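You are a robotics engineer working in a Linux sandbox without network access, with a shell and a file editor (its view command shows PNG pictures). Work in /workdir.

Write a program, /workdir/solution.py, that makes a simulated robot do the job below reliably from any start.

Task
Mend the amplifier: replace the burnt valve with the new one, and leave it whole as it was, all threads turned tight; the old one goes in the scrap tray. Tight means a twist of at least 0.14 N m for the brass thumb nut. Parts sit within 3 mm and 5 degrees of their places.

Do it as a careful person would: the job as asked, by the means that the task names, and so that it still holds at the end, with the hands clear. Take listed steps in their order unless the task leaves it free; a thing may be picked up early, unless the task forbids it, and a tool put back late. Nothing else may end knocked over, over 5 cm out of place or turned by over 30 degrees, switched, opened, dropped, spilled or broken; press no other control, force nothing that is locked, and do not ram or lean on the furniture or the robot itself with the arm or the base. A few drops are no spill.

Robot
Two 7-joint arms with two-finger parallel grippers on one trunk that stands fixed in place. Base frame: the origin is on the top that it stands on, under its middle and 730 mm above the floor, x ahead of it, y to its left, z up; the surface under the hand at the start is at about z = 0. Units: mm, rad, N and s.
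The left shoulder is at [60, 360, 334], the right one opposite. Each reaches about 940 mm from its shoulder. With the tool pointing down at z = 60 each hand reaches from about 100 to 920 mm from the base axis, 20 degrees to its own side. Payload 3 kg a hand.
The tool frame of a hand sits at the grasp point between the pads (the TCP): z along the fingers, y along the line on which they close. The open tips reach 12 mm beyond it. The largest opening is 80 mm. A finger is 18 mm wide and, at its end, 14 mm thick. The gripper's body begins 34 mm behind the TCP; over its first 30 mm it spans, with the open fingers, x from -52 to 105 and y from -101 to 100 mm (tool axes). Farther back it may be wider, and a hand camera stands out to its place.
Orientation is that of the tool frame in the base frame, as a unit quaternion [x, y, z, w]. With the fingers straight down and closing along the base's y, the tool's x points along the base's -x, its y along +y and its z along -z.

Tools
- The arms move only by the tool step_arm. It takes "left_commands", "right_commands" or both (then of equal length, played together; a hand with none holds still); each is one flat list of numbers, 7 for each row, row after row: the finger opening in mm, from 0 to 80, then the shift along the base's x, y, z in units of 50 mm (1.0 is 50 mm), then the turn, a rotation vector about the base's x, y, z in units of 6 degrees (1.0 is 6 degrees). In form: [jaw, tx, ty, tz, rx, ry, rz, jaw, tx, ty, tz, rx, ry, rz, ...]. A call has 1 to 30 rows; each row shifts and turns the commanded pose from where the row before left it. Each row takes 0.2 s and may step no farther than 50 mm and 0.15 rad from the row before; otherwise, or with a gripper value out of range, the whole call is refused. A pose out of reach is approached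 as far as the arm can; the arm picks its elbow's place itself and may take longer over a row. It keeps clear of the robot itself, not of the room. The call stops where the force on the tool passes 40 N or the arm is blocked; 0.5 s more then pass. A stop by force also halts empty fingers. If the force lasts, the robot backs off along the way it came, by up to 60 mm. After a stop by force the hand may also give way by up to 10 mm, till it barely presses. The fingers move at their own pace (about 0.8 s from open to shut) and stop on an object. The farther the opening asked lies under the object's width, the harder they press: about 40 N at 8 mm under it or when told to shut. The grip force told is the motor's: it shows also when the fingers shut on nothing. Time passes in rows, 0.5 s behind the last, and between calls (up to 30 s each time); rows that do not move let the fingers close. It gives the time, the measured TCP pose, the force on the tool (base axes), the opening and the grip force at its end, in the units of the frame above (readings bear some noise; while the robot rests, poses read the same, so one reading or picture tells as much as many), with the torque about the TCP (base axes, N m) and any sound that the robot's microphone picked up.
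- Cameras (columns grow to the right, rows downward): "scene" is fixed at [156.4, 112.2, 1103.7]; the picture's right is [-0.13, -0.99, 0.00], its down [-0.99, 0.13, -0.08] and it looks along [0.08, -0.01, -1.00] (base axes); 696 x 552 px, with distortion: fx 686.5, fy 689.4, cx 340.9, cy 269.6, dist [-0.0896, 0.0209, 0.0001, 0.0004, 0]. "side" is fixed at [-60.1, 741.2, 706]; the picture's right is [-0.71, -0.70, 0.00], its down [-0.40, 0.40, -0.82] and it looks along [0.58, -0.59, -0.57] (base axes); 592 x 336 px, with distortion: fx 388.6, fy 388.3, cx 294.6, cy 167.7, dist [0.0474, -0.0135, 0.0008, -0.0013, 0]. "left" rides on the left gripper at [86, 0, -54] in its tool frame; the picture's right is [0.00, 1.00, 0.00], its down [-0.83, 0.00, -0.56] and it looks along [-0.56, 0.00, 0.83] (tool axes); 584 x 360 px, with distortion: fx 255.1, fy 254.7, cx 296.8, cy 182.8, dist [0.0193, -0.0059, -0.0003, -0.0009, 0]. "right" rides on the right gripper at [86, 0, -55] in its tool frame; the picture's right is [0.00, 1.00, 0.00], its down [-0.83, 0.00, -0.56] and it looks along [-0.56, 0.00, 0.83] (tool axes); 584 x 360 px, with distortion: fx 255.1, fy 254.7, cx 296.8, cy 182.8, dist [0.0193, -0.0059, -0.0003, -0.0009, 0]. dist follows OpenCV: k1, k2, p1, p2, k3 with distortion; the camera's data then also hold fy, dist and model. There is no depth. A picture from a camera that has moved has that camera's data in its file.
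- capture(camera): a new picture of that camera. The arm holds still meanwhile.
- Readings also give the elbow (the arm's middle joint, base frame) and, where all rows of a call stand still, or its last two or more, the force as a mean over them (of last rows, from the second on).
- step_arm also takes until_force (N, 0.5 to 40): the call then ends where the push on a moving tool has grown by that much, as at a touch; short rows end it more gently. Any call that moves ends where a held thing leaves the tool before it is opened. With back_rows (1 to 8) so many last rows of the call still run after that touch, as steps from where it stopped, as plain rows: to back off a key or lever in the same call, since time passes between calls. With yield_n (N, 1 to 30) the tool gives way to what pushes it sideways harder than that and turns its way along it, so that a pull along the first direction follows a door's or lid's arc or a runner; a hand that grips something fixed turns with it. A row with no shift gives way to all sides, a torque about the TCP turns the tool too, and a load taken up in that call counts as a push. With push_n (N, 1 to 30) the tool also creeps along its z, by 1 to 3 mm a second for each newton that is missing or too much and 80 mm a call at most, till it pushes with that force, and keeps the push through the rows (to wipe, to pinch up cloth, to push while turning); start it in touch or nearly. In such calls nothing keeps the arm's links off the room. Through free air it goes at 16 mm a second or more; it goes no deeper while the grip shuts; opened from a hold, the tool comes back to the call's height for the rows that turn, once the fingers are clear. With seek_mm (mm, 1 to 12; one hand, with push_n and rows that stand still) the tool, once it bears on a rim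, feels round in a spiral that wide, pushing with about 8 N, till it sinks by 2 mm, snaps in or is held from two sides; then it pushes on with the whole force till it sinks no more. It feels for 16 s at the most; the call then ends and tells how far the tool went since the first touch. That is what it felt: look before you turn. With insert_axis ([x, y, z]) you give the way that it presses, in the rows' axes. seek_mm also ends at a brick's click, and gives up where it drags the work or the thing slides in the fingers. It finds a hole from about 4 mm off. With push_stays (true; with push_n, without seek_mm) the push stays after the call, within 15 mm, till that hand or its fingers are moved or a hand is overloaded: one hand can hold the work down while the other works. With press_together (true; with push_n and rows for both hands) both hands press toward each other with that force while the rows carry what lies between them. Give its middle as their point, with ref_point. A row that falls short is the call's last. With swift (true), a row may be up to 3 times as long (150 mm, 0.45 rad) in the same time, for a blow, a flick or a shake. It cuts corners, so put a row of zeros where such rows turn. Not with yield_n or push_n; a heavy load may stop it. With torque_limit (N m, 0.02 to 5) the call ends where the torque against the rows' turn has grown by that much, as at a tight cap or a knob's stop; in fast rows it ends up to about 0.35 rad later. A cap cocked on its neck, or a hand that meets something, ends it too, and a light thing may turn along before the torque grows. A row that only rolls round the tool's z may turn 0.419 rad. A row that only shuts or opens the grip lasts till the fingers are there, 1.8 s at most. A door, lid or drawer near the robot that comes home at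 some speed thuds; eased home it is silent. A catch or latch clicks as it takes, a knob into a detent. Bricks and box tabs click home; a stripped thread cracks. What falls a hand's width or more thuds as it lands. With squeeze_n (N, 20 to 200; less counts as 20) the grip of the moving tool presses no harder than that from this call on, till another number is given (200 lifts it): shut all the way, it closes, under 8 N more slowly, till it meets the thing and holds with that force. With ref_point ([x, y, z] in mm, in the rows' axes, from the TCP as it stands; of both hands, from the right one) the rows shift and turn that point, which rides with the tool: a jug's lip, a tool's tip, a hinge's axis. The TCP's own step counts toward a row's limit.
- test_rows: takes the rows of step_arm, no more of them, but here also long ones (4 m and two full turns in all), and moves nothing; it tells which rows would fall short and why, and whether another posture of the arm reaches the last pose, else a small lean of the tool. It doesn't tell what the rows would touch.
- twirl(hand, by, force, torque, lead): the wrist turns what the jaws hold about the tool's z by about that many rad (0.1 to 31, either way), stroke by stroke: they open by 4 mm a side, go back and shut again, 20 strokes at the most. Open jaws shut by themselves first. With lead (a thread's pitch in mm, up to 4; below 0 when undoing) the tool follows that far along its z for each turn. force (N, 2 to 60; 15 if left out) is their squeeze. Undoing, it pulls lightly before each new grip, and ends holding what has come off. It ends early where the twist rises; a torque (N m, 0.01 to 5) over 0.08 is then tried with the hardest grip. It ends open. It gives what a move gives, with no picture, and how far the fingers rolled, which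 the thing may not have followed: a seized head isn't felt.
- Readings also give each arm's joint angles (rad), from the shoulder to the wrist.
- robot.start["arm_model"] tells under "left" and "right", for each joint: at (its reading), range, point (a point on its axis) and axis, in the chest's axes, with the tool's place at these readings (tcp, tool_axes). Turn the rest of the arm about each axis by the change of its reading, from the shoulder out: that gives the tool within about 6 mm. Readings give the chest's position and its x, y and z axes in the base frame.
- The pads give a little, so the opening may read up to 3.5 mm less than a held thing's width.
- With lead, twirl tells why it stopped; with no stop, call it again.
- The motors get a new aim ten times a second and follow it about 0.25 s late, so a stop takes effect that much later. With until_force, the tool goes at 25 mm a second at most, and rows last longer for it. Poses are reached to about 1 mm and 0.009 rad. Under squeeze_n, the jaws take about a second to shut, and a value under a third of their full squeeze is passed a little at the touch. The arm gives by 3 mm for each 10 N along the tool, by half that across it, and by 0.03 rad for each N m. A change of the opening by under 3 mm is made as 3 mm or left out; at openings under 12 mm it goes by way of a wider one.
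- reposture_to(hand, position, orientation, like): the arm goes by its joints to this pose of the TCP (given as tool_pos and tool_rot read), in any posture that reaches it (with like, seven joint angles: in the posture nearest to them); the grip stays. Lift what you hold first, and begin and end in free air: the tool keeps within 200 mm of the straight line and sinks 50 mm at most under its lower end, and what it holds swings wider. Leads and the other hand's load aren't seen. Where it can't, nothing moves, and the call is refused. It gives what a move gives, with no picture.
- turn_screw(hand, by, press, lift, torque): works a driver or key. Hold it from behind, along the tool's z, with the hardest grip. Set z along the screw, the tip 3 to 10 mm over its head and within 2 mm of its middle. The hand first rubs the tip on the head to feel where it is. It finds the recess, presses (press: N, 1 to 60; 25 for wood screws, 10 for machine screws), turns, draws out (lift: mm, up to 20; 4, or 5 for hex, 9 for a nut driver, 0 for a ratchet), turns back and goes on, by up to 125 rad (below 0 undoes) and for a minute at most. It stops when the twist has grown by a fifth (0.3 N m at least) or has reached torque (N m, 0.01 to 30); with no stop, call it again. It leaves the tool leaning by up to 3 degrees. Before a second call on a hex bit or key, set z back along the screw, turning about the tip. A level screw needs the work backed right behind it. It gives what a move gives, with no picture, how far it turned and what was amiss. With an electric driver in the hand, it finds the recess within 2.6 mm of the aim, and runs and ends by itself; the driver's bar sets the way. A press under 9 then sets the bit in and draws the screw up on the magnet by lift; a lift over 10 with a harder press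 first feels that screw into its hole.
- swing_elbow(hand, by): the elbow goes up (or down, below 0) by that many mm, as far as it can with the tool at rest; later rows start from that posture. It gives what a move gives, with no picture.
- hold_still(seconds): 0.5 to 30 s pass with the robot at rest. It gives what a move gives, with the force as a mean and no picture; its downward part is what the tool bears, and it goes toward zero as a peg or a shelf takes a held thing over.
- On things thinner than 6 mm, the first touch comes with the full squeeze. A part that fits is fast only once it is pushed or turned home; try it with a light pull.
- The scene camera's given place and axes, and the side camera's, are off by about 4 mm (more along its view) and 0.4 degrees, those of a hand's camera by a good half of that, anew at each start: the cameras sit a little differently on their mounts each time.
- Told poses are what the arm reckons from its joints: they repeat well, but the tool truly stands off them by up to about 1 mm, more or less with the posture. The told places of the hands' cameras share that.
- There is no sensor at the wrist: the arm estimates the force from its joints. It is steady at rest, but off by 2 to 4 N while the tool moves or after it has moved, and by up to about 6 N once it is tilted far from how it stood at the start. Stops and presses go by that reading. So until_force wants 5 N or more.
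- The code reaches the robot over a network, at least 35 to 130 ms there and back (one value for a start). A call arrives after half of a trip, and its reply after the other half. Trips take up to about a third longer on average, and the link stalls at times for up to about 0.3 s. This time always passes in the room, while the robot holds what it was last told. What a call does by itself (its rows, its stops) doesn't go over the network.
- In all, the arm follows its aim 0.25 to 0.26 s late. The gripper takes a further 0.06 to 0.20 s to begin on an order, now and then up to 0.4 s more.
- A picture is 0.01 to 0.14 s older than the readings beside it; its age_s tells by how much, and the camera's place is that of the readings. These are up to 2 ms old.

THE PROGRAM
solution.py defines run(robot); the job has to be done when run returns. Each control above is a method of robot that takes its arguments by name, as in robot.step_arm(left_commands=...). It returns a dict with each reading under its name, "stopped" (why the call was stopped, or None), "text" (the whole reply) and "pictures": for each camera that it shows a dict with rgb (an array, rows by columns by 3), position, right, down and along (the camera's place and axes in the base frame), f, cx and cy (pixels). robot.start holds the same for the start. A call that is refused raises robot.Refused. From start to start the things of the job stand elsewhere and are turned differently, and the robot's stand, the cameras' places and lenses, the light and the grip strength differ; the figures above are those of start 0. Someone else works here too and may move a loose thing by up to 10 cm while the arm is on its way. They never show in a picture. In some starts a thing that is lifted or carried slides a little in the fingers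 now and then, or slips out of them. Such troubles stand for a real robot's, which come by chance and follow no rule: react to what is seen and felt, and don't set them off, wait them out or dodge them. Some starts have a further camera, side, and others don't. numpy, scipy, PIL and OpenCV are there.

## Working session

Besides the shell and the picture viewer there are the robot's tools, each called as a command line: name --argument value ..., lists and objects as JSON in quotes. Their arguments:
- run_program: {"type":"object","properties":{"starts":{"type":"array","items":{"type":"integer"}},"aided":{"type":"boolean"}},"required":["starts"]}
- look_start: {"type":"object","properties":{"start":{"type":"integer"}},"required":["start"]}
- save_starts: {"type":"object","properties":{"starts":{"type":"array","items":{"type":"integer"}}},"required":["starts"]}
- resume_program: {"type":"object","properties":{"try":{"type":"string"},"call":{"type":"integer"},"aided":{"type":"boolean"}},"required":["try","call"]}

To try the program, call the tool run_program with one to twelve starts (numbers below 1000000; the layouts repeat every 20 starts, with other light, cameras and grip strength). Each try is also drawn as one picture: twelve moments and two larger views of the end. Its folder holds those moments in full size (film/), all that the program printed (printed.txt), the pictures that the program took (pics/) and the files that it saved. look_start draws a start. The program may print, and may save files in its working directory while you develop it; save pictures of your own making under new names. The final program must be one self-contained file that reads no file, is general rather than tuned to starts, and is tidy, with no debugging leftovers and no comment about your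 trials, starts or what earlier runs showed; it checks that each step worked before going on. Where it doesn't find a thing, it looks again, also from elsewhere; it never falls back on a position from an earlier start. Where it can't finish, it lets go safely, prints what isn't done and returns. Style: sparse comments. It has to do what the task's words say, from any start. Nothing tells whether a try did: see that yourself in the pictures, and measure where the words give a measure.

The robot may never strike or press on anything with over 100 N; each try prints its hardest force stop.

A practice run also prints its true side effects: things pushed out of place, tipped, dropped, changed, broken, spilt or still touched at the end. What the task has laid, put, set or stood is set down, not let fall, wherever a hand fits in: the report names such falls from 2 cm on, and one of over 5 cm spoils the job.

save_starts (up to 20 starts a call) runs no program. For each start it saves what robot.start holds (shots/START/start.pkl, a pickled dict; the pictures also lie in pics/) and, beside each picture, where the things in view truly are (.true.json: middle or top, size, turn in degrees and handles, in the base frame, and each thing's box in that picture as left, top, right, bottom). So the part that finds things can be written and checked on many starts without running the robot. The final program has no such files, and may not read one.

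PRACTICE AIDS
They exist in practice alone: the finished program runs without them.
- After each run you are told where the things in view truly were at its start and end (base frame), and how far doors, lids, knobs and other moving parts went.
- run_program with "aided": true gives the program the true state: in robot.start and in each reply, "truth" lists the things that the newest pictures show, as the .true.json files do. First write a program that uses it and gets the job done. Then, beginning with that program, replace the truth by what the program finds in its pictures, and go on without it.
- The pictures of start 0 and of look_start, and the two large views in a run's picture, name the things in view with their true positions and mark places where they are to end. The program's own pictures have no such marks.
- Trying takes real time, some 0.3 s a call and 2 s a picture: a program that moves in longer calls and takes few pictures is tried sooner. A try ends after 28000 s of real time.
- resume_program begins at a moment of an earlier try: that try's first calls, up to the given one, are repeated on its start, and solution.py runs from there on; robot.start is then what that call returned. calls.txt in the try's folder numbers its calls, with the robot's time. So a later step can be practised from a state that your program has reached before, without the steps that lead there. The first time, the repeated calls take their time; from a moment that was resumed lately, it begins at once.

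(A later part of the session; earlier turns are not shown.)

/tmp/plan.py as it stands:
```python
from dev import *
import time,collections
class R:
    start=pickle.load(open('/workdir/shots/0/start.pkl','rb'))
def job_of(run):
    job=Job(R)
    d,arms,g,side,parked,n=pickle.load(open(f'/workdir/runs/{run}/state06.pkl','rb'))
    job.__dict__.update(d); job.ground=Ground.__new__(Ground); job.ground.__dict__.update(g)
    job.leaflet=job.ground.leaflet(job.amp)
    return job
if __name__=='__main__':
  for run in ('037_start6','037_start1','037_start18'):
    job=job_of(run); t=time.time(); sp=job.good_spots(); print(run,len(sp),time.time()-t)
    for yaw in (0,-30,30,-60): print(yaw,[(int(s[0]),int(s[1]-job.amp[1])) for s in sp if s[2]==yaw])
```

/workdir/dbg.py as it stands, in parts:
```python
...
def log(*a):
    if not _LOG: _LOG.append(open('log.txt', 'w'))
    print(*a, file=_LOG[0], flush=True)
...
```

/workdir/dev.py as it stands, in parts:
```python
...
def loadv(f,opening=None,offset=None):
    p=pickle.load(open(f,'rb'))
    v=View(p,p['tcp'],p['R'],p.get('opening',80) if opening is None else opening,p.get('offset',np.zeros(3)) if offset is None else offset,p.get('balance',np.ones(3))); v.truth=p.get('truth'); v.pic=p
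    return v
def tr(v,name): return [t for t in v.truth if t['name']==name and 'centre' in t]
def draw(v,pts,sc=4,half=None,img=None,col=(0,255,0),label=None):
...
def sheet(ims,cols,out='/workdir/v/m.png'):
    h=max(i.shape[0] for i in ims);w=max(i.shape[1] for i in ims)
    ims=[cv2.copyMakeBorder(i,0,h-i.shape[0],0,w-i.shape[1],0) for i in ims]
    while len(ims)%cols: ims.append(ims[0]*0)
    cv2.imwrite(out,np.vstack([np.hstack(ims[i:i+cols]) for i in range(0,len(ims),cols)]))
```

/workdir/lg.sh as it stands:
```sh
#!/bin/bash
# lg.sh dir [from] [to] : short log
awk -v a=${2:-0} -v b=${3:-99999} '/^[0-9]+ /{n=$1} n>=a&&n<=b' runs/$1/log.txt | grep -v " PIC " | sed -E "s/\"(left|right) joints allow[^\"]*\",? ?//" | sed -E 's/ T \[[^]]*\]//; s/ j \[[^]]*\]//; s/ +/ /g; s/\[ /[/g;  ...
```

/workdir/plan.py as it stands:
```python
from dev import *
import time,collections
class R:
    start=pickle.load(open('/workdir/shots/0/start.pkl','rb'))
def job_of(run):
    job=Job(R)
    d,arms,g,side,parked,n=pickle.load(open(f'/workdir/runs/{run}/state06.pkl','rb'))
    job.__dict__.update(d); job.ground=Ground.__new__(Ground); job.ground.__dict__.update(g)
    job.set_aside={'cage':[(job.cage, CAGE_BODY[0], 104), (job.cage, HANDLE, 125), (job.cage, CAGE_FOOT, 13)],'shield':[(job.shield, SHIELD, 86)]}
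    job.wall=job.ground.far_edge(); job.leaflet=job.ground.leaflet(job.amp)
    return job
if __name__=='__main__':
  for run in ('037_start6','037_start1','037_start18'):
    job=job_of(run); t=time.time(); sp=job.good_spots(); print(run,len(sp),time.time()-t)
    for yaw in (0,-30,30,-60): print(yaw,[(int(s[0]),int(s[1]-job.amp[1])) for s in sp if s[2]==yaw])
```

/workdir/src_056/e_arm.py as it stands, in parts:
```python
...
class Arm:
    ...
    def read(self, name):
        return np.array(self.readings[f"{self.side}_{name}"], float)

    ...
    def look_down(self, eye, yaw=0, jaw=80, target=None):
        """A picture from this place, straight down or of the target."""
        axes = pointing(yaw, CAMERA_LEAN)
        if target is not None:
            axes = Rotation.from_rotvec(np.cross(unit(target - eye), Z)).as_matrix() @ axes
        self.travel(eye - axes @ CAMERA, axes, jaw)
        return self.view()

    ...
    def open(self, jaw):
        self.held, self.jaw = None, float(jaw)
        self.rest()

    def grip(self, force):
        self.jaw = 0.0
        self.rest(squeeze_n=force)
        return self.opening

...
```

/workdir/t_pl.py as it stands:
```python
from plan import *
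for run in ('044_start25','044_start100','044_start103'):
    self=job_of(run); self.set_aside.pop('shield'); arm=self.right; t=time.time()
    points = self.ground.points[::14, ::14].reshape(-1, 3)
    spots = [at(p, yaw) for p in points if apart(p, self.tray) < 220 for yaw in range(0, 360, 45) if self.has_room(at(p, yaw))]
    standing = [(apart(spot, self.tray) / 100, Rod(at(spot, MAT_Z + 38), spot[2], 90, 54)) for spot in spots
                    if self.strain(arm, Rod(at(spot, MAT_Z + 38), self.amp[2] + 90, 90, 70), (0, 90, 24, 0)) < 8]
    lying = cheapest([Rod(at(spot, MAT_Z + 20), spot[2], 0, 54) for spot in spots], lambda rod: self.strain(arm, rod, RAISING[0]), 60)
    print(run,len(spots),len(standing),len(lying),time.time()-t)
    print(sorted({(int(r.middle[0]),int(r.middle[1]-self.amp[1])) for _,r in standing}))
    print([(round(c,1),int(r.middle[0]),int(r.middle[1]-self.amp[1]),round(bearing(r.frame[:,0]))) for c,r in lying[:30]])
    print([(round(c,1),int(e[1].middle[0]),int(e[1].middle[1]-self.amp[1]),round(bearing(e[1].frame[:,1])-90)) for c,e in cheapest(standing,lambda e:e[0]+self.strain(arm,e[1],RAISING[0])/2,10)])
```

```bash
cd /workdir && cat > /tmp/s.py <<'E'
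import re,glob,numpy as np
np.set_printoptions(precision=2,suppress=True,linewidth=200)
rows=[]
for d in sorted(glob.glob('runs/0[45][478]_*')):
    L=open(d+'/log.txt').read().split('STATE ')
    if len(L)<7: continue
    def vals(s,name): return [np.array(m.split(),float) for m in re.findall(r'= %s \[([^\]]*)\]'%name,s)]
    try:
        nl=vals(L[2],'find_nut')[2]; nr=vals(L[3],'find_nut')[2]
        el=vals(L[2],'fit_chassis')[0]; er=vals(L[3],'fit_chassis')[0]
        tl=vals(L[4],'fit_chassis')[0]; trr=vals(L[5],'fit_chassis')[0]; tl2=vals(L[7],'fit_chassis')[0]
    except IndexError: continue
    y0=min((25,75,125),key=lambda y:abs(y-tl[1])); o=np.array([352.45,y0])
    g=re.search(r'take_off_cage/take/grip.*?at \[([^\]]*)\] F \[([^\]]*)\]',L[4])
    gx=float(g.group(1).split()[0]); fx=float(g.group(2).split()[0])
    rows.append(np.r_[nl[:2]-o-(0,124),nr[:2]-o+(0,124),(nl+nr)[:2]/2-o,tl[:2]-o,tl[2],trr[:2]-o,trr[2],tl2[:2]-o,tl2[2],gx-o[0],fx])
    if '176' in d: print(rows[-1])
R=np.array(rows);print(len(R));print('nutL nutR mid topL(3) topR(3) topL open(3) gripx fx');print(R.mean(0));print(R.std(0));print(np.abs(R).max(0))
E
python /tmp/s.py; cat > /tmp/a.py <<'E'
from dev import *
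ims=[]
fs=[f for f in sorted(glob.glob('runs/058_start172/p0*look_down.pkl')) if 287<int(f.split('/p')[1][:4])<360]
for fn in fs[:12]:
    v=loadv(fn); t=tr(v,'valve shield')[0]
    ims.append(draw(v,np.array([t['centre']],float),3,45,label=fn[-22:-16]+str(t['tilt'])))
sheet(ims,4)
E
python /tmp/a.py
```

```text
[-0.75  0.83 -0.28  0.72 -0.51  0.78 -3.13  0.03 -0.05 -0.13 -0.62 -0.14 -3.2  -0.03  0.06 -3.15  0.  ]
60
nutL nutR mid topL(3) topR(3) topL open(3) gripx fx
[ 1.05 -1.12  1.03  1.17  1.04  0.02 -0.48 -0.4   0.03 -0.31 -0.49 -0.01 -0.39 -0.58 -0.02 -0.42  0.12]
[1.47 1.54 0.64 0.72 0.85 0.81 0.95 0.98 0.18 1.03 0.91 0.14 0.98 1.06 0.17 0.98 1.04]
[3.92 3.53 2.48 3.   2.59 1.5  3.28 3.21 0.42 2.47 2.86 0.33 3.2  3.11 0.34 3.15 2.7 ]
```

View /workdir/v/m.png

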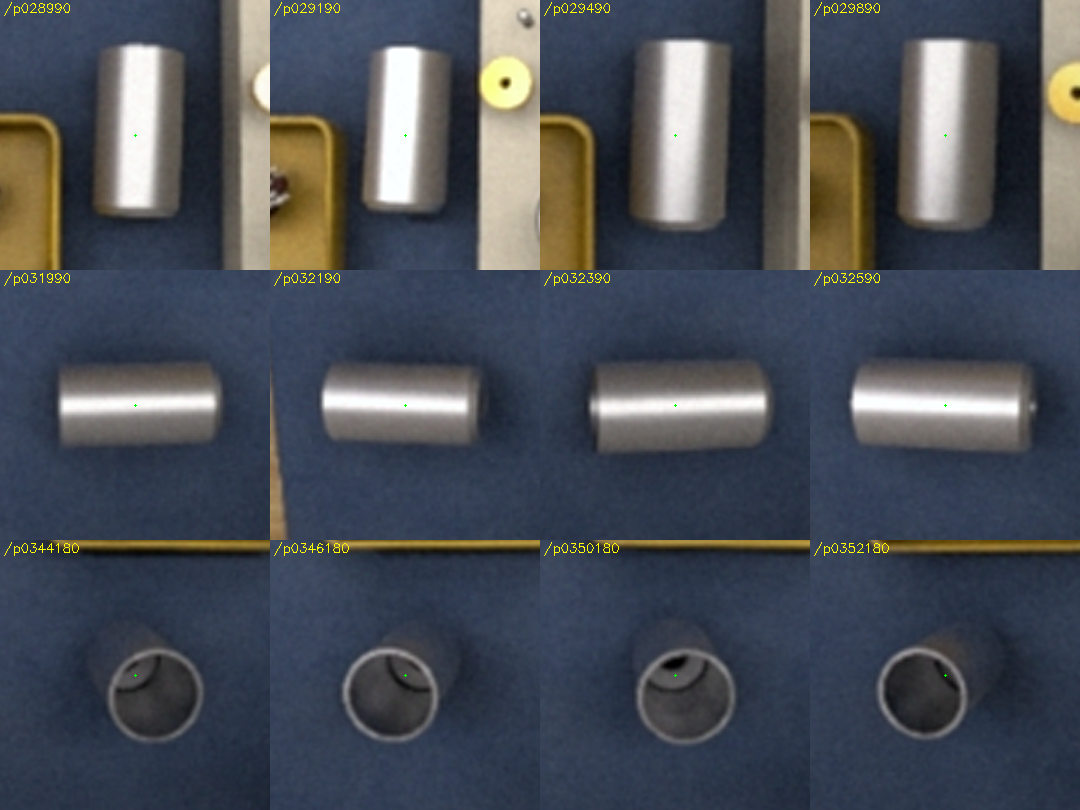

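```bash
cd /workdir && grep "put_on_cage/g/seek" runs/058_start176/log.txt | sed -E 's/.*op [0-9. ]+j \[[^]]*\]//' | cut -c1-260; grep -A14 "^353 " runs/058_start176/log.txt | grep "TRUTH\|= " | cut -c1-200;  W=150 ./lg.sh 058_start176 353 390 | grep "= \|seek\|TRUTH" | cut -c1-170; echo; for d in runs/05[478]_*; do echo -n "$(grep -c 'put_on_cage/g/seek' $d/log.txt) "; done; python t_pl.py 2>&1 | grep 044_
```

```text
 ['the left tool went since the first touch: [2.4, -4.6, -7.2]', 'stopped in row 3 (left hand): it sank and bears again, or is held from two sides; the commanded pose is now th']
 ['the left tool went since the first touch: [-0.3, -3.8, -4.1]', 'stopped in row 3 (left hand): it sank and bears again, or is held from two sides; the commanded pose is now th']
 ['the left tool went since the first touch: [-0.1, 7.0, -6.6]', 'stopped in row 3 (left hand): it sank and bears again, or is held from two sides; the commanded pose is now th']
 ['the left tool went since the first touch: [-0.4, -8.0, -5.5]', 'stopped in row 3 (left hand): it sank and bears again, or is held from two sides; the commanded pose is now th']
 ['the left tool went since the first touch: [1.1, -0.3, -0.3]']
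 ['the left tool went since the first touch: [-2.3, -2.7, -4.8]', 'stopped in row 3 (left hand): it sank and bears again, or is held from two sides; the commanded pose is now th']
 ['the left tool went since the first touch: [0.0, 6.6, -5.8]', 'stopped in row 3 (left hand): it sank and bears again, or is held from two sides; the commanded pose is now th']
   = touch 124.5 <- []
   TRUTH [('valve cage', [245.0, -168.0, 67.0], -90.0, 0), ('new valve', [353.0, 131.0, 87.0], -88.0, 0), ('valve shield', [352.0, 131.0, 98.0], -89.0, 0)]
   = fit_chassis [349.79  74.96  -0.  ] <- ['[349.46  74.72   0.12]']
 = touch 124.5 <- []
 TRUTH [('valve cage', [245.0, -168.0, 67.0], -90.0, 0), ('new valve', [353.0, 131.0, 87.0], -88.0, 0), ('valve shield', [352.0, 131.0, 98.0], -89.0, 
 = fit_chassis [349.79 74.96 -0.] <- ['[349.46 74.72 0.12]']
 = find_cage [244. -162. -0.] <- ['[244. -166. -0.05]']
 = fit_cage [243.49 -167.46 0.05] <- ['[244. -166. -0.05]']
 = find_cage [244. -164. -0.] <- ['[244. -166. -0.05]']
 = fit_cage [243.91 -167.71 0.1] <- ['[244. -166. -0.05]']
 = touch 171.6 <- []
 TRUTH [('valve cage', [352.0, 74.0, 117.0], -90.0, 0)]
 = fit_chassis [351.11 75.55 0.04] <- ['[349.79 74.96 -0.]']
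 = find_nut None <- ['[351.93 -48.38 80.]']
 = find_nut [378.63 -56.29 74.] <- ['[381.5 -57. 74.]']
 = find_nut [379.31 -57.64 74.] <- ['[378.63 -56.29 74.]']
 = find_nut [379.15 -57.28 74.] <- ['[379.31 -57.64 74.]']

0 0 0 0 0 1 0 0 0 0 0 0 0 0 0 0 0 0 0 0 0 1 1 1 0 0 0 0 7 1 1 1 1 0 0 0 044_start25 112 38 7 1.3258776664733887
044_start100 148 56 8 1.3372540473937988
044_start103 104 34 8 1.1636126041412354
```

```bash
cd /workdir; ls; wc -l src/*; cat build.sh; cat res.sh; cat src/a_base.py src/a_const.py src/b_view.py
```

```text
__pycache__
body.py
build.sh
chk.py
dbg.py
dev.py
ed.py
geo.py
kin.py
last.sh
lg.sh
lib0.py
mc.py
mont.py
moved.py
pics
plan.py
res.sh
runs
shots
side.py
slides.py
solution.py
src
src_044
src_056
srch.py
start0
t.py
t_can.py
t_pl.py
v
   76 src/a_base.py
   22 src/a_const.py
  122 src/b_view.py
  270 src/c_find.py
   65 src/d_plan.py
  214 src/e_arm.py
  700 src/f_job.py
 1469 total
#!/bin/bash
# build.sh exp | dev | final
cd /workdir
case $1 in
 exp) cat src/[a-e]_*.py dbg.py body.py > solution.py;;
 dev) cat src/[a-z]_*.py dbg.py > solution.py; [ -n "$2" ] && cat $2 >> solution.py;;
 final) cat src/[a-z]_*.py > solution.py;;
esac
python -m py_compile solution.py && wc -l solution.py
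#!/bin/bash
# res.sh run_dir step [last] [extra.py] : build a program that resumes at this step
cd /workdir
echo "_resume('/workdir/runs/$1/state$(printf %02d $2).pkl', $2, ${3:-99})" > /tmp/res.py
[ -n "$4" ] && cat $4 >> /tmp/res.py
./build.sh dev /tmp/res.py
grep "^STATE $2 " runs/$1/log.txt
"""Replaces the burnt valve of the amplifier. Lengths in mm, angles in degrees."""
import contextlib
import itertools
import re

import cv2
import numpy as np
from scipy import ndimage
from scipy.optimize import least_squares
from scipy.spatial.transform import Rotation

X, Y, Z = np.eye(3)
DOWN = np.diag([-1.0, 1.0, -1.0])


class Trouble(Exception):
    """A step went wrong and may be tried again."""


class Knock(Trouble):
    """An arm ran into something."""


def turn(axis, angle):
    return Rotation.from_rotvec(np.radians(angle) * axis).as_matrix()


def rz(angle):
    return turn(Z, angle)


def ry(angle):
    return turn(Y, angle)


def pointing(yaw, lean=0):
    """Tool axes: fingers down, the hand leaning toward the bearing yaw."""
    return rz(yaw) @ ry(lean) @ DOWN


def wrap(angle):
    return (angle + 180) % 360 - 180


def at(p, z):
    return np.array([p[0], p[1], z], float)


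def unit(v):
    return v / np.linalg.norm(v, axis=-1, keepdims=True)


def apart(a, b):
    return float(np.hypot(a[0] - b[0], a[1] - b[1]))


def bearing(v):
    return float(np.degrees(np.arctan2(v[1], v[0])))


def place(pose, points):
    """Points of a thing that stands at pose = (x, y, yaw), in the base frame."""
    return np.asarray(points, float) @ rz(pose[2]).T + at(pose, 0)


def need(thing, what):
    if thing is None:
        raise Trouble(f"{what} wasn't found")
    return thing


def check(good, fault):
    if not good:
        raise Trouble(fault)


FINGER_PARTS = ([(-2, 13), (16, 13), (16, -12), (-2, -12)], [(-2, -8), (17, -8), (34, -36), (-2, -36)])
CAMERA, CAMERA_LEAN = np.array([86, 0, -54.5]), 34
CELL = 2.0
CLEAR_Z, CARRY_Z = 266.0, 235.0

# Boxes are (x0, x1, y0, y1) in a thing's own axes. The amplifier's start under the middle of its cage.
MAT_Z, MAT_WARM = 10.0, -0.1
CHASSIS, CHASSIS_Z = (-38.6, 117.4, -145, 145), 60.0
FITTINGS = [((44, 112, -45, 126), 122), ((68, 102, -113, -79), 113), ((-20, 20, -74, 20), 140), ((-53, -37, -135, -20), 50)]
CAGE_BODY, CAGE_FOOT, HANDLE = ((-28, 28, -90, 90), 154), (-28, 28, -138, 138), (-7, 7, -36, 36)
PARKED_CAGE_Z = CAGE_BODY[1] - CHASSIS_Z + MAT_Z
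STUD_Y, NUT_TOP, NUT_WIDTH, SOCKET_Y = 124.0, 77.0, 21.0, 56.0
TIGHT = 0.22
TRAY, TRAY_Z = (-50, 50, -65, 65), 38.0
BLOCK, BLOCK_Z = (-22, 22, -22, 22), 26.0
VALVE_Z, BASE_RADIUS = 25.0, 16.0
SHIELD, WALL = (-20, 20, -20, 20), (0, 1000, -2000, 2000)

# Heights of the TCP, with the part standing on the mat or the chassis.
CAGE_GRIP, SHIELD_GRIP, NUT_GRIP, VALVE_GRIP = 111.0, 62.0, 17.5, 53.0


class View:
    """A picture of a hand camera, with the pose and opening of that hand."""

    def __init__(self, picture, tcp, axes, opening, offset, balance):
        self.rgb = (picture["rgb"] * balance).astype(np.float32)
        self.tcp, self.tool, self.opening = tcp, axes, opening
        self.eye = np.array(picture["position"], float) + axes @ offset
        self.axes = Rotation.from_matrix([picture[k] for k in ("right", "down", "along")]).as_matrix()
        self.focal = np.array([picture["f"], picture.get("fy", picture["f"])])
        self.centre = np.array([picture["cx"], picture["cy"]])
        self.dist = np.array(picture.get("dist", np.zeros(5)), float)
        r, g, b = np.moveaxis(cv2.GaussianBlur(self.rgb, (0, 0), 0.8), 2, 0) + 6
        self.grey = (r + g + b) / 3
        self.light = np.log(self.grey)
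        self.warm = (r - b) / (r + b)
        self.red = (r - g) / (r + g)
        self.free = np.pad(np.ones(np.array(self.grey.shape) - 2, np.float32), 1)
        for side in (1, -1):
            for part in FINGER_PARTS:
                self.hide([(x, side * (opening / 2 + y), z) for x in (-11, 11) for y, z in part])

    def hide(self, corners):
        """Leaves out what lies behind these corners, given in tool axes."""
        cv2.fillConvexPoly(self.free, cv2.convexHull(self.project(self.from_tool(corners)).astype(np.int32)), 0)
        return self

    def mat_grey(self):
        return np.median(self.grey[self.warm <= max(MAT_WARM, self.warm.min())])

    def from_tool(self, points):
        return np.asarray(points, float) @ self.tool.T + self.tcp

    def project(self, points):
        p = (np.asarray(points, float) - self.eye) @ self.axes.T
        xy = np.clip(p[..., :2] / np.maximum(p[..., 2:], 1), -2, 2)
        x, y, (k1, k2, p1, p2, k3) = xy[..., 0], xy[..., 1], self.dist
        r = x * x + y * y
        bend = 1 + r * (k1 + r * (k2 + r * k3))
        u = x * bend + 2 * p1 * x * y + p2 * (r + 2 * x * x)
        v = y * bend + 2 * p2 * x * y + p1 * (r + 2 * y * y)
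        return np.stack([u, v], -1) * self.focal + self.centre

    @staticmethod
    def pixels(image, uv):
        return ndimage.map_coordinates(image, [uv[..., 1], uv[..., 0]], order=1)

    def sample(self, image, points):
        """Values of the image at these points; nan where they are out of sight."""
        uv = self.project(points)
        return np.where(self.pixels(self.free, uv) > 0.99, self.pixels(image, uv), np.nan)


def segment(a, b, step=3.0):
    """Pairs of near points along an edge that is brighter on its left, as the camera sees it."""
    a, b = np.array(a, float), np.array(b, float)
    count = max(2, int(np.linalg.norm(b - a) / step))
    points = a + (b - a) * (np.arange(count)[:, None] + 0.5) / count
    return np.stack([points, points + 0.2 * unit(b - a)], 1)


def rectangle(x0, x1, y0, y1, z, step=3.0, corner=0.0):
    c = corner
    return np.concatenate([segment((x0 + c, y0, z), (x1 - c, y0, z), step), segment((x1, y0 + c, z), (x1, y1 - c, z), step),
                           segment((x1 - c, y1, z), (x0 + c, y1, z), step), segment((x0, y1 - c, z), (x0, y0 + c, z), step)])


def ring(radius, z, count=48):
    a = np.linspace(0, 2 * np.pi, count, endpoint=False)[:, None] + [0, 0.01]
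    return np.stack([radius * np.cos(a), radius * np.sin(a), z + 0 * a], -1)


def fit_edges(view, image, outline, guess, reaches, contrast, spread=None, masked=True):
    """Fits outline(x) to the edges of the image. Returns x and the share of it that lies on an edge."""
    x = guess = np.array(guess, float)
    pull = np.zeros(len(x)) if spread is None else 1 / np.array(spread, float)
    for reach in reaches:
        uv = view.project(outline(x))
        normal = unit(uv[:, 1] - uv[:, 0])[:, ::-1] * [1, -1]
        steps = np.arange(-reach - 1, reach + 1.01, 0.5)
        line = uv[:, :1] + steps[:, None] * normal[:, None]
        profile = view.pixels(image, line)
        slope = profile[:, 4:] - profile[:, :-4]
        best = np.argmax(slope[:, 1:-1] * (1 - 0.4 * (steps[3:-3] / reach) ** 2), 1) + 1
        a, b, c = (slope[np.arange(len(best)), best + k] for k in (-1, 0, 1))
        shift = steps[best + 2] + 0.25 * np.clip((a - c) / np.minimum(a - 2 * b + c, -1e-6), -2, 2)
        seen = view.pixels(view.free if masked else np.ones_like(image), line).min(1) > 0.99
        good = seen & (b > contrast)
        if good.sum() < 2 * len(x) + 2:
            return x, 0.0
        found, normal = (uv[:, 0] + shift[:, None] * normal)[good], normal[good]

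        def misfit(x):
            return ((view.project(outline(x)[good, 0]) - found) * normal).sum(1)

        x = least_squares(lambda d: np.r_[misfit(x + d), (x + d - guess) * pull], 0 * x,
                          loss="cauchy", f_scale=max(0.5, reach / 4), max_nfev=25).x + x
    return x, float((np.abs(misfit(x)) < 1).sum() / max(seen.sum(), 0.4 * len(seen)))


def camera_offset(view):
    """How far the camera truly sits off its told place (tool axes), from the borders of the finger pads."""
    a, b = view.opening / 2 + 9.4, view.opening / 2 + 8.0
    borders = np.concatenate([segment((9.2, a, 6), (9.2, a, -4), 0.7), segment((7, b, -5.6), (-4, b, -5.6), 0.7),
                              segment((9.2, -a, -4), (9.2, -a, 6), 0.7), segment((-4, -b, -5.6), (7, -b, -5.6), 0.7)])
    span = np.arange(-9.0, 9.1)
    trials = np.stack(np.meshgrid(span, span, span), -1).reshape(-1, 1, 3)
    points = borders[::3, 0]
    outward = 0.9 * np.sign(points[:, 1:2]) * Y
    finger, pad = (view.pixels(view.light, view.project(view.from_tool(points + s * outward - trials))) for s in (1, -1))
    guess = trials[np.argmax(np.minimum(finger - pad, 0.6).mean(1)), 0]
    return fit_edges(view, view.grey, lambda d: view.from_tool(borders - d), guess, (3, 2), 4, masked=False)


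def white_balance(view):
    """Gains that make the white fingers grey."""
    spots = [(9.2, side * (view.opening / 2 + y), z) for side in (1, -1) for y in (10.8, 11.6) for z in range(-3, 6)]
    uv = view.project(view.from_tool(spots))
    colours = np.stack([view.pixels(view.rgb[..., k], uv) for k in range(3)], -1)
    colour = colours[np.argsort(colours.max(1))[:len(colours) // 2]].mean(0)
    return colour.mean() / colour
```

```bash
cd /workdir; cat src/c_find.py
```

```text
def grid(x, y, z=0.0):
    return np.stack(np.meshgrid(x, y, z, indexing="ij"), -1)[:, :, 0]


def beyond(pose, box, points):
    """How far the points lie outside the box (x0, x1, y0, y1) of a thing at this pose."""
    x, y, _ = np.moveaxis((points - at(pose, 0)) @ rz(pose[2]), -1, 0)
    return np.max([box[0] - x, x - box[1], box[2] - y, y - box[3]], 0)


def climb(score, x, steps, rounds=5):
    moves = np.stack(np.meshgrid(*[np.arange(-2, 3)] * len(x)), -1).reshape(-1, len(x)) * steps
    for k in range(rounds):
        trials = x + moves / 2 ** k
        scores = score(trials)
        x = trials[np.argmax(scores)]
    return x, float(scores.max())


class Ground:
    """The bench from above, put together from several views."""

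    points = grid(np.arange(100, 760, CELL), np.arange(-600, 800, CELL))

    def __init__(self, views):
        self.views = views
        warm = self.warmth(MAT_Z)
        self.mat = ndimage.binary_opening((warm < MAT_WARM).any(0))
        self.thing = np.isfinite(warm).any(0) & ~self.mat
        self.on_mat = np.zeros(self.mat.shape, np.uint8)
        wide = cv2.findNonZero(ndimage.binary_opening(self.mat, iterations=5).astype(np.uint8))
        if wide is not None:
            cv2.fillConvexPoly(self.on_mat, cv2.convexHull(wide), 1)
        self.on_mat = self.on_mat > 0

    def warmth(self, z):
        return np.array([view.sample(view.warm, self.points + z * Z) for view in self.views])

    def coloured(self, low, high, z):
        """1 where the views show such a warmth at height z, -1 where they show another, 0 out of sight."""
        warm = self.warmth(z)
        return np.isfinite(warm).any(0) * np.where(((warm < low) | (warm > high)).any(0), -1.0, 1.0)

    def match(self, evidence, box, yaws, least, band=12):
        """The pose at which the evidence is high inside the box and low around it, or None."""
        span = np.arange(0, np.abs(box).max() * 1.5 + band, CELL)
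        span = np.r_[-span[:0:-1], span]
        best, pose = least, None
        for yaw in yaws:
            out = beyond((0, 0, yaw), box, grid(span, span))
            inner, outer = out < 0, (out > 0) & (out < band)
            fit = cv2.filter2D(evidence, -1, inner / inner.sum() - outer / outer.sum(), borderType=cv2.BORDER_CONSTANT) / 2
            if fit.max() > best:
                best, pose = fit.max(), at(self.points.reshape(-1, 3)[fit.argmax()], yaw)
        return pose

    def fitting(self, bare, box, yaw, margin):
        span = np.arange(0, np.abs(box).max() * 1.5 + margin, CELL)
        span = np.r_[-span[:0:-1], span]
        outline = (beyond((0, 0, yaw), box, grid(span, span)) < margin).astype(np.uint8)
        return cv2.erode(bare.astype(np.uint8), outline, borderValue=0) > 0

    def covers(self, points):
        cells = np.clip(((points - self.points[0, 0])[:, :2] / CELL).astype(int), 0, np.array(self.mat.shape) - 1)
        return self.on_mat[cells[:, 0], cells[:, 1]].all()

    def far_edge(self):
        return self.points[self.on_mat, 0].max()

    def leaflet(self, amp):
        """The leaflet that leans behind the amplifier, as a stair of (pose, box, top)."""
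        behind = ndimage.binary_opening(self.thing & self.on_mat & (self.points[..., 0] > amp[0] + 140), iterations=12)
        if not behind.any():
            return []
        x, y, _ = self.points[behind].T
        x0, foot = x.min(), y[x < x.min() + 50]
        y0, y1 = foot.min(), foot.max()
        return [((0, 0, 0), (x0 + x, x0 + 250, y0, y1), MAT_Z + 1.4 * (x + 20)) for x in range(0, 200, 20)]

    def amplifier(self):
        return self.match(self.thing * 1.0 - self.mat, (-51, 127, -147, 147), range(-45, 46, 3), 0.6)

    def tray(self):
        return self.match(self.coloured(0.35, 1, TRAY_Z), TRAY, range(-90, 90, 6), 0.45)

    def block(self):
        return self.match(self.coloured(0.14, 0.4, BLOCK_Z), BLOCK, range(-45, 45, 9), 0.45, band=8)


def fit_chassis(view, pose, caged):
    """The amplifier's pose from the edges of its chassis as seen from above it, or None."""
    edges = rectangle(*CHASSIS, CHASSIS_Z, step=2, corner=7)
    top = place(pose, edges[:, :1])
    rays = top + np.linspace(0, 110, 23)[:, None] * (view.eye - top) / (view.eye[2] - CHASSIS_Z)
    hidden = [(beyond(pose, box, rays) < 5) & (rays[..., 2] < z + 3) for box, z in FITTINGS + [CAGE_BODY] * caged]
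    edges = edges[~np.any(hidden, (0, 2))]
    pose, share = fit_edges(view, view.grey, lambda x: place(x, edges), pose, (9, 5, 2.5, 2), 10, spread=(8, 8, 3))
    return pose if share > 0.5 else None


def find_disc(view, image, near, radius, reach, contrast):
    """The middle of a level disc at the height of near that stands out in the image, or None."""
    span = np.arange(-reach, reach + 0.1, radius / 6)
    centres = near + grid(span, span).reshape(-1, 1, 3)
    inner, outer = (view.sample(image, centres + ring(share * radius, 0, 16)[:, 0]) for share in (0.75, 1.35))
    score = np.nan_to_num(np.clip(inner - outer, -3 * contrast, 3 * contrast)).mean(1)
    guess = centres[np.argmax(score - 1e-4 * contrast * np.linalg.norm(centres[:, 0] - near, axis=1)), 0]
    pixel = np.linalg.norm(near - view.eye) / view.focal[0]
    reaches = max(3, 0.35 * radius / pixel), 3, 2
    for start in (guess, near):
        x, share = fit_edges(view, image, lambda x: ring(x[2], near[2]) + at(x, 0), at(start, radius), reaches, contrast)
        if share > 0.5 and abs(x[2] - radius) < 0.16 * radius + 0.8 * pixel:
            return at(x, near[2])
    return None


def find_nut(view, near, reach):
    return find_disc(view, view.warm, near, 11.0, reach, 0.05)


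def find_valve(view, near, reach, avoid=None):
    """The pose of the new valve as it lies on the mat; its yaw points from the pins to the glass."""
    red = np.clip((view.red - 0.11) / 0.12, 0, 1)
    metal = np.clip(1.4 - np.abs(view.warm - 0.05) / 0.14, 0, 1)
    around = np.radians([-70, -40, 0, 40, 70])
    parts = [(red, 1, [(t, 15 * np.sin(a), 15 * np.cos(a)) for t in (-26.5, -23, -19, -15, -11.5) for a in around]),
             (red, -0.5, [(t, s, 0) for t in (-26, -19, -12) for s in (-17.5, 17.5)]),
             (red, -0.5, [(-8, 14 * np.sin(a), 14 * np.cos(a)) for a in around[1:4]]),
             (metal, 0.8, [(t, 0, 0) for t in (4, 10, 16, 22)] + [(t, s, 0) for t in (26, 30) for s in (-8, 0, 8)]),
             (metal, -0.6, [(t, s, 0) for t in (8, 16, 22, 26, 30) for s in (-13.5, 13.5)])]

    def score(poses):
        angle = np.radians(poses[:, 2])
        along = np.stack([np.cos(angle), np.sin(angle), 0 * angle], 1)
        centre = poses * [1, 1, 0] + VALVE_Z * Z
        across = unit(np.cross(along, view.eye - centre))
        frame = np.stack([along, across, np.cross(across, along)], 1)
        return sum(weight * np.nan_to_num(view.sample(image, centre[:, None] + np.array(spots) @ frame), nan=0.4).mean(1)
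                   for image, weight, spots in parts)

    span = np.arange(-reach - 35, reach + 35, CELL)
    points = at(near, VALVE_Z) + grid(span, span)
    labels, count = ndimage.label(ndimage.binary_closing(view.sample(red, points) > 0.5, iterations=2))
    best, pose = 1.15, None
    for label in range(1, count + 1):
        blob = points[labels == label]
        if 200 < len(blob) * CELL ** 2 < 4000 and (avoid is None or beyond(avoid, TRAY, blob.mean(0)) > 0):
            bases = blob.mean(0) + grid(np.arange(-16, 17, 4), np.arange(-16, 17, 4)).reshape(-1, 3)
            trials = np.concatenate([(bases + 19 * rz(yaw)[:, 0]) * [1, 1, 0] + yaw * Z for yaw in range(0, 360, 10)])
            x, fit = climb(score, trials[np.argmax(score(trials))], (2, 2, 4), 4)
            if fit > best:
                best, pose = fit, x
    return pose


def shows_valve(view, pose):
    """Whether the red base of the lying valve is still at this pose."""
    spots = [(t, 15 * np.sin(a), VALVE_Z + 15 * np.cos(a)) for t in (-25, -19, -13) for a in np.radians([-50, -25, 0, 25, 50])]
    return (view.sample(view.red, place(pose, spots)) > 0.17).mean() >= 0.6


def find_cage(view, near, reach):
    """The rough pose of the cage as it stands on the mat, or None."""
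    ground = Ground([view])
    evidence = ground.coloured(MAT_WARM, 0.15, PARKED_CAGE_Z)
    evidence[view.sample(view.grey, ground.points + PARKED_CAGE_Z * Z) > 1.8 * view.mat_grey()] = -1
    pose = ground.match(evidence, CAGE_BODY[0], range(-90, 90, 3), 0.45)
    if pose is None or apart(pose, near) > reach:
        return None
    return at(pose, near[2] + wrap(2 * (pose[2] - near[2])) / 2)


def fit_cage(view, near):
    """The pose of the cage from its sides and its handle as seen from close above, or None."""
    pose, top = find_cage(view, near, 30), PARKED_CAGE_Z
    if pose is None:
        return None
    sides = np.concatenate([segment((27, -80, top), (27, 80, top)), segment((-27, 80, top), (-27, -80, top))])
    pose, share = fit_edges(view, -np.abs(view.warm), lambda x: place(x, sides), pose, (12, 6, 3, 2), 0.05, spread=(20, 5, 10))
    handle = rectangle(-4.4, 4.4, -29, 34, top + 20, step=1.2, corner=1)
    along, _ = fit_edges(view, view.light, lambda y: place(pose, handle + y * Y), [0], (20, 8, 3), 0.15)
    return at(place(pose, along * Y), pose[2]) if share > 0.5 else None


def shows_tray(view, pose):
    """Whether the rim of the tray is still at this pose."""
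    inner, outer = (view.sample(view.warm, place(pose, rectangle(*(np.add(TRAY, (-d, d, -d, d))), TRAY_Z)[:, 0])) for d in (-9, 22))
    return (inner > 0.33).sum() > 0.7 * np.isfinite(inner).sum() and (outer > 0.35).sum() < 0.15 * np.isfinite(outer).sum()


def holds_valve(view, tray):
    """Whether something of a valve's size covers the yellow floor of the tray."""
    floor = place(tray, grid(np.arange(TRAY[0] + 10, TRAY[1] - 9, CELL), np.arange(TRAY[2] + 10, TRAY[3] - 9, CELL), 30))
    return (view.sample(view.warm, floor) < 0.33).sum() * CELL ** 2 > 1000


def find_shield(view, near, reach):
    return find_disc(view, 2 * np.abs(view.warm) - view.grey / 100, near, 7.8, reach, 0.15)


def can_middle(x, y, rise):
    return np.stack([x, y, MAT_Z + 20 * np.abs(np.cos(np.radians(rise))) + 38 * np.abs(np.sin(np.radians(rise)))], -1)


def find_can(views, points, solids):
    """The fallen shield as (x, y, yaw, rise), from its outline around one of these points."""
    steels = [np.clip((0.2 - np.abs(view.warm - 0.03)) / 0.1, 0, 1)
              * np.clip((view.grey / view.mat_grey() - 0.7) / 0.3, 0, 1) for view in views]

    def outline(gap):
        ends = [(38 * s, 19 * np.sin(a), 19 * s * np.cos(a), s * gap) for s in (1, -1) for a in np.radians([-45, -15, 15, 45])]
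        return ends + [(t, s * (20 + gap), 0, 0) for t in (-30, -18, -6, 6, 18, 30) for s in (1, -1)]

    inner, outer = (np.concatenate([outline(gap) for gap in widths]) for widths in ((-1.5, -5, -14), (1.5, 5)))

    def score(poses):
        (yaw, rise), middle = np.radians(poses[:, 2:].T), can_middle(*poses[:, [0, 1, 3]].T)
        along, total = np.stack([np.cos(yaw) * np.cos(rise), np.sin(yaw) * np.cos(rise), np.sin(rise)], 1), 0
        for view, steel in zip(views, steels):
            sight = unit(view.eye - middle)
            across = unit(np.cross(along, sight))
            bulge = np.cross(along, across) * np.sign((along * sight).sum(1, keepdims=True))
            frame = np.stack([along, across, bulge, np.cross(sight, across)], 1)
            a, b = (np.nan_to_num(view.sample(steel, middle[:, None] + spots @ frame), nan=0.5) for spots in (inner, outer))
            total = total + (a.mean(1) - b.mean(1)) / len(views)
        unsupported = gaps(solids, middle + 38 * along * np.sign(rise)[:, None]) > 30
        return total - (0.06 + 0.3 * unsupported) * (rise != 0) - (gaps(solids, middle) < 12)

    points = points[np.any([view.sample(steel, points) > 0.5 for view, steel in zip(views, steels)], 0)]
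    best, pose = 0.5, None
    for rise in (0, 30, 50) if len(points) else ():
        trials = np.array([(x, y, yaw, rise) for x, y, _ in points for yaw in range(0, 360, 20)])
        x, fit = climb(score, trials[np.argmax(score(trials))], (4, 4, 6, min(rise, 6)))
        if fit > best:
            best, pose = fit, x
    return pose


def find_hole(view, near):
    return find_disc(view, -view.light, near, 10.8, 14, 0.15)


def find_socket(view, near):
    return find_disc(view, -view.light, near, 16.5, 8, 0.15)


def find_stripe(view, foot):
    """The bearing of the white stripe on the base of an upright valve, whose lower rim is at foot."""
    facing = bearing(view.eye - foot)
    angles = facing + np.arange(-66, 67.0)
    out = np.stack([np.cos(np.radians(angles)), np.sin(np.radians(angles)), 0 * angles], 1)
    wall = view.sample(view.red, foot + BASE_RADIUS * out[:, None] + np.arange(3, 16.0)[:, None] * Z)
    reddest = np.sort(wall, 1)[:, -3]
    dip = np.minimum(reddest[:-28], reddest[28:]) - ndimage.uniform_filter1d(np.nan_to_num(reddest, nan=1), 5)[14:-14]
    dip = np.nan_to_num(dip)
    best = np.argmax(dip)
    near = (np.abs(np.arange(len(dip)) - best) < 12) & (dip > dip[best] / 2)
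    return np.average(angles[14:-14][near], weights=dip[near]) if dip[best] > 0.05 else None


def find_base(view, foot, *loose):
    """The middle of the lower rim of an upright valve's base. It may lie off foot sideways and in the loose directions."""
    rim, facing = ring(BASE_RADIUS, 0), rz(bearing(view.eye - foot))
    edges = np.concatenate([rim[rim[:, 0, 0] > 0], segment((-2, -BASE_RADIUS, 17), (-2, -BASE_RADIUS, 1), 1.5),
                            segment((-2, BASE_RADIUS, 1), (-2, BASE_RADIUS, 17), 1.5)]) @ facing.T
    ways, red = np.array([*loose, Y]) @ facing.T, np.clip(view.red, 0.14, 0.4)
    fits = [fit_edges(view, red, lambda x: edges + foot + x @ ways, shift * np.eye(len(ways))[0], (8, 5, 3, 2), 0.03)
            for shift in (0, -4, -9)]
    x, share = max(fits, key=lambda fit: fit[1])
    return foot + x @ ways if share > 0.35 else None
```

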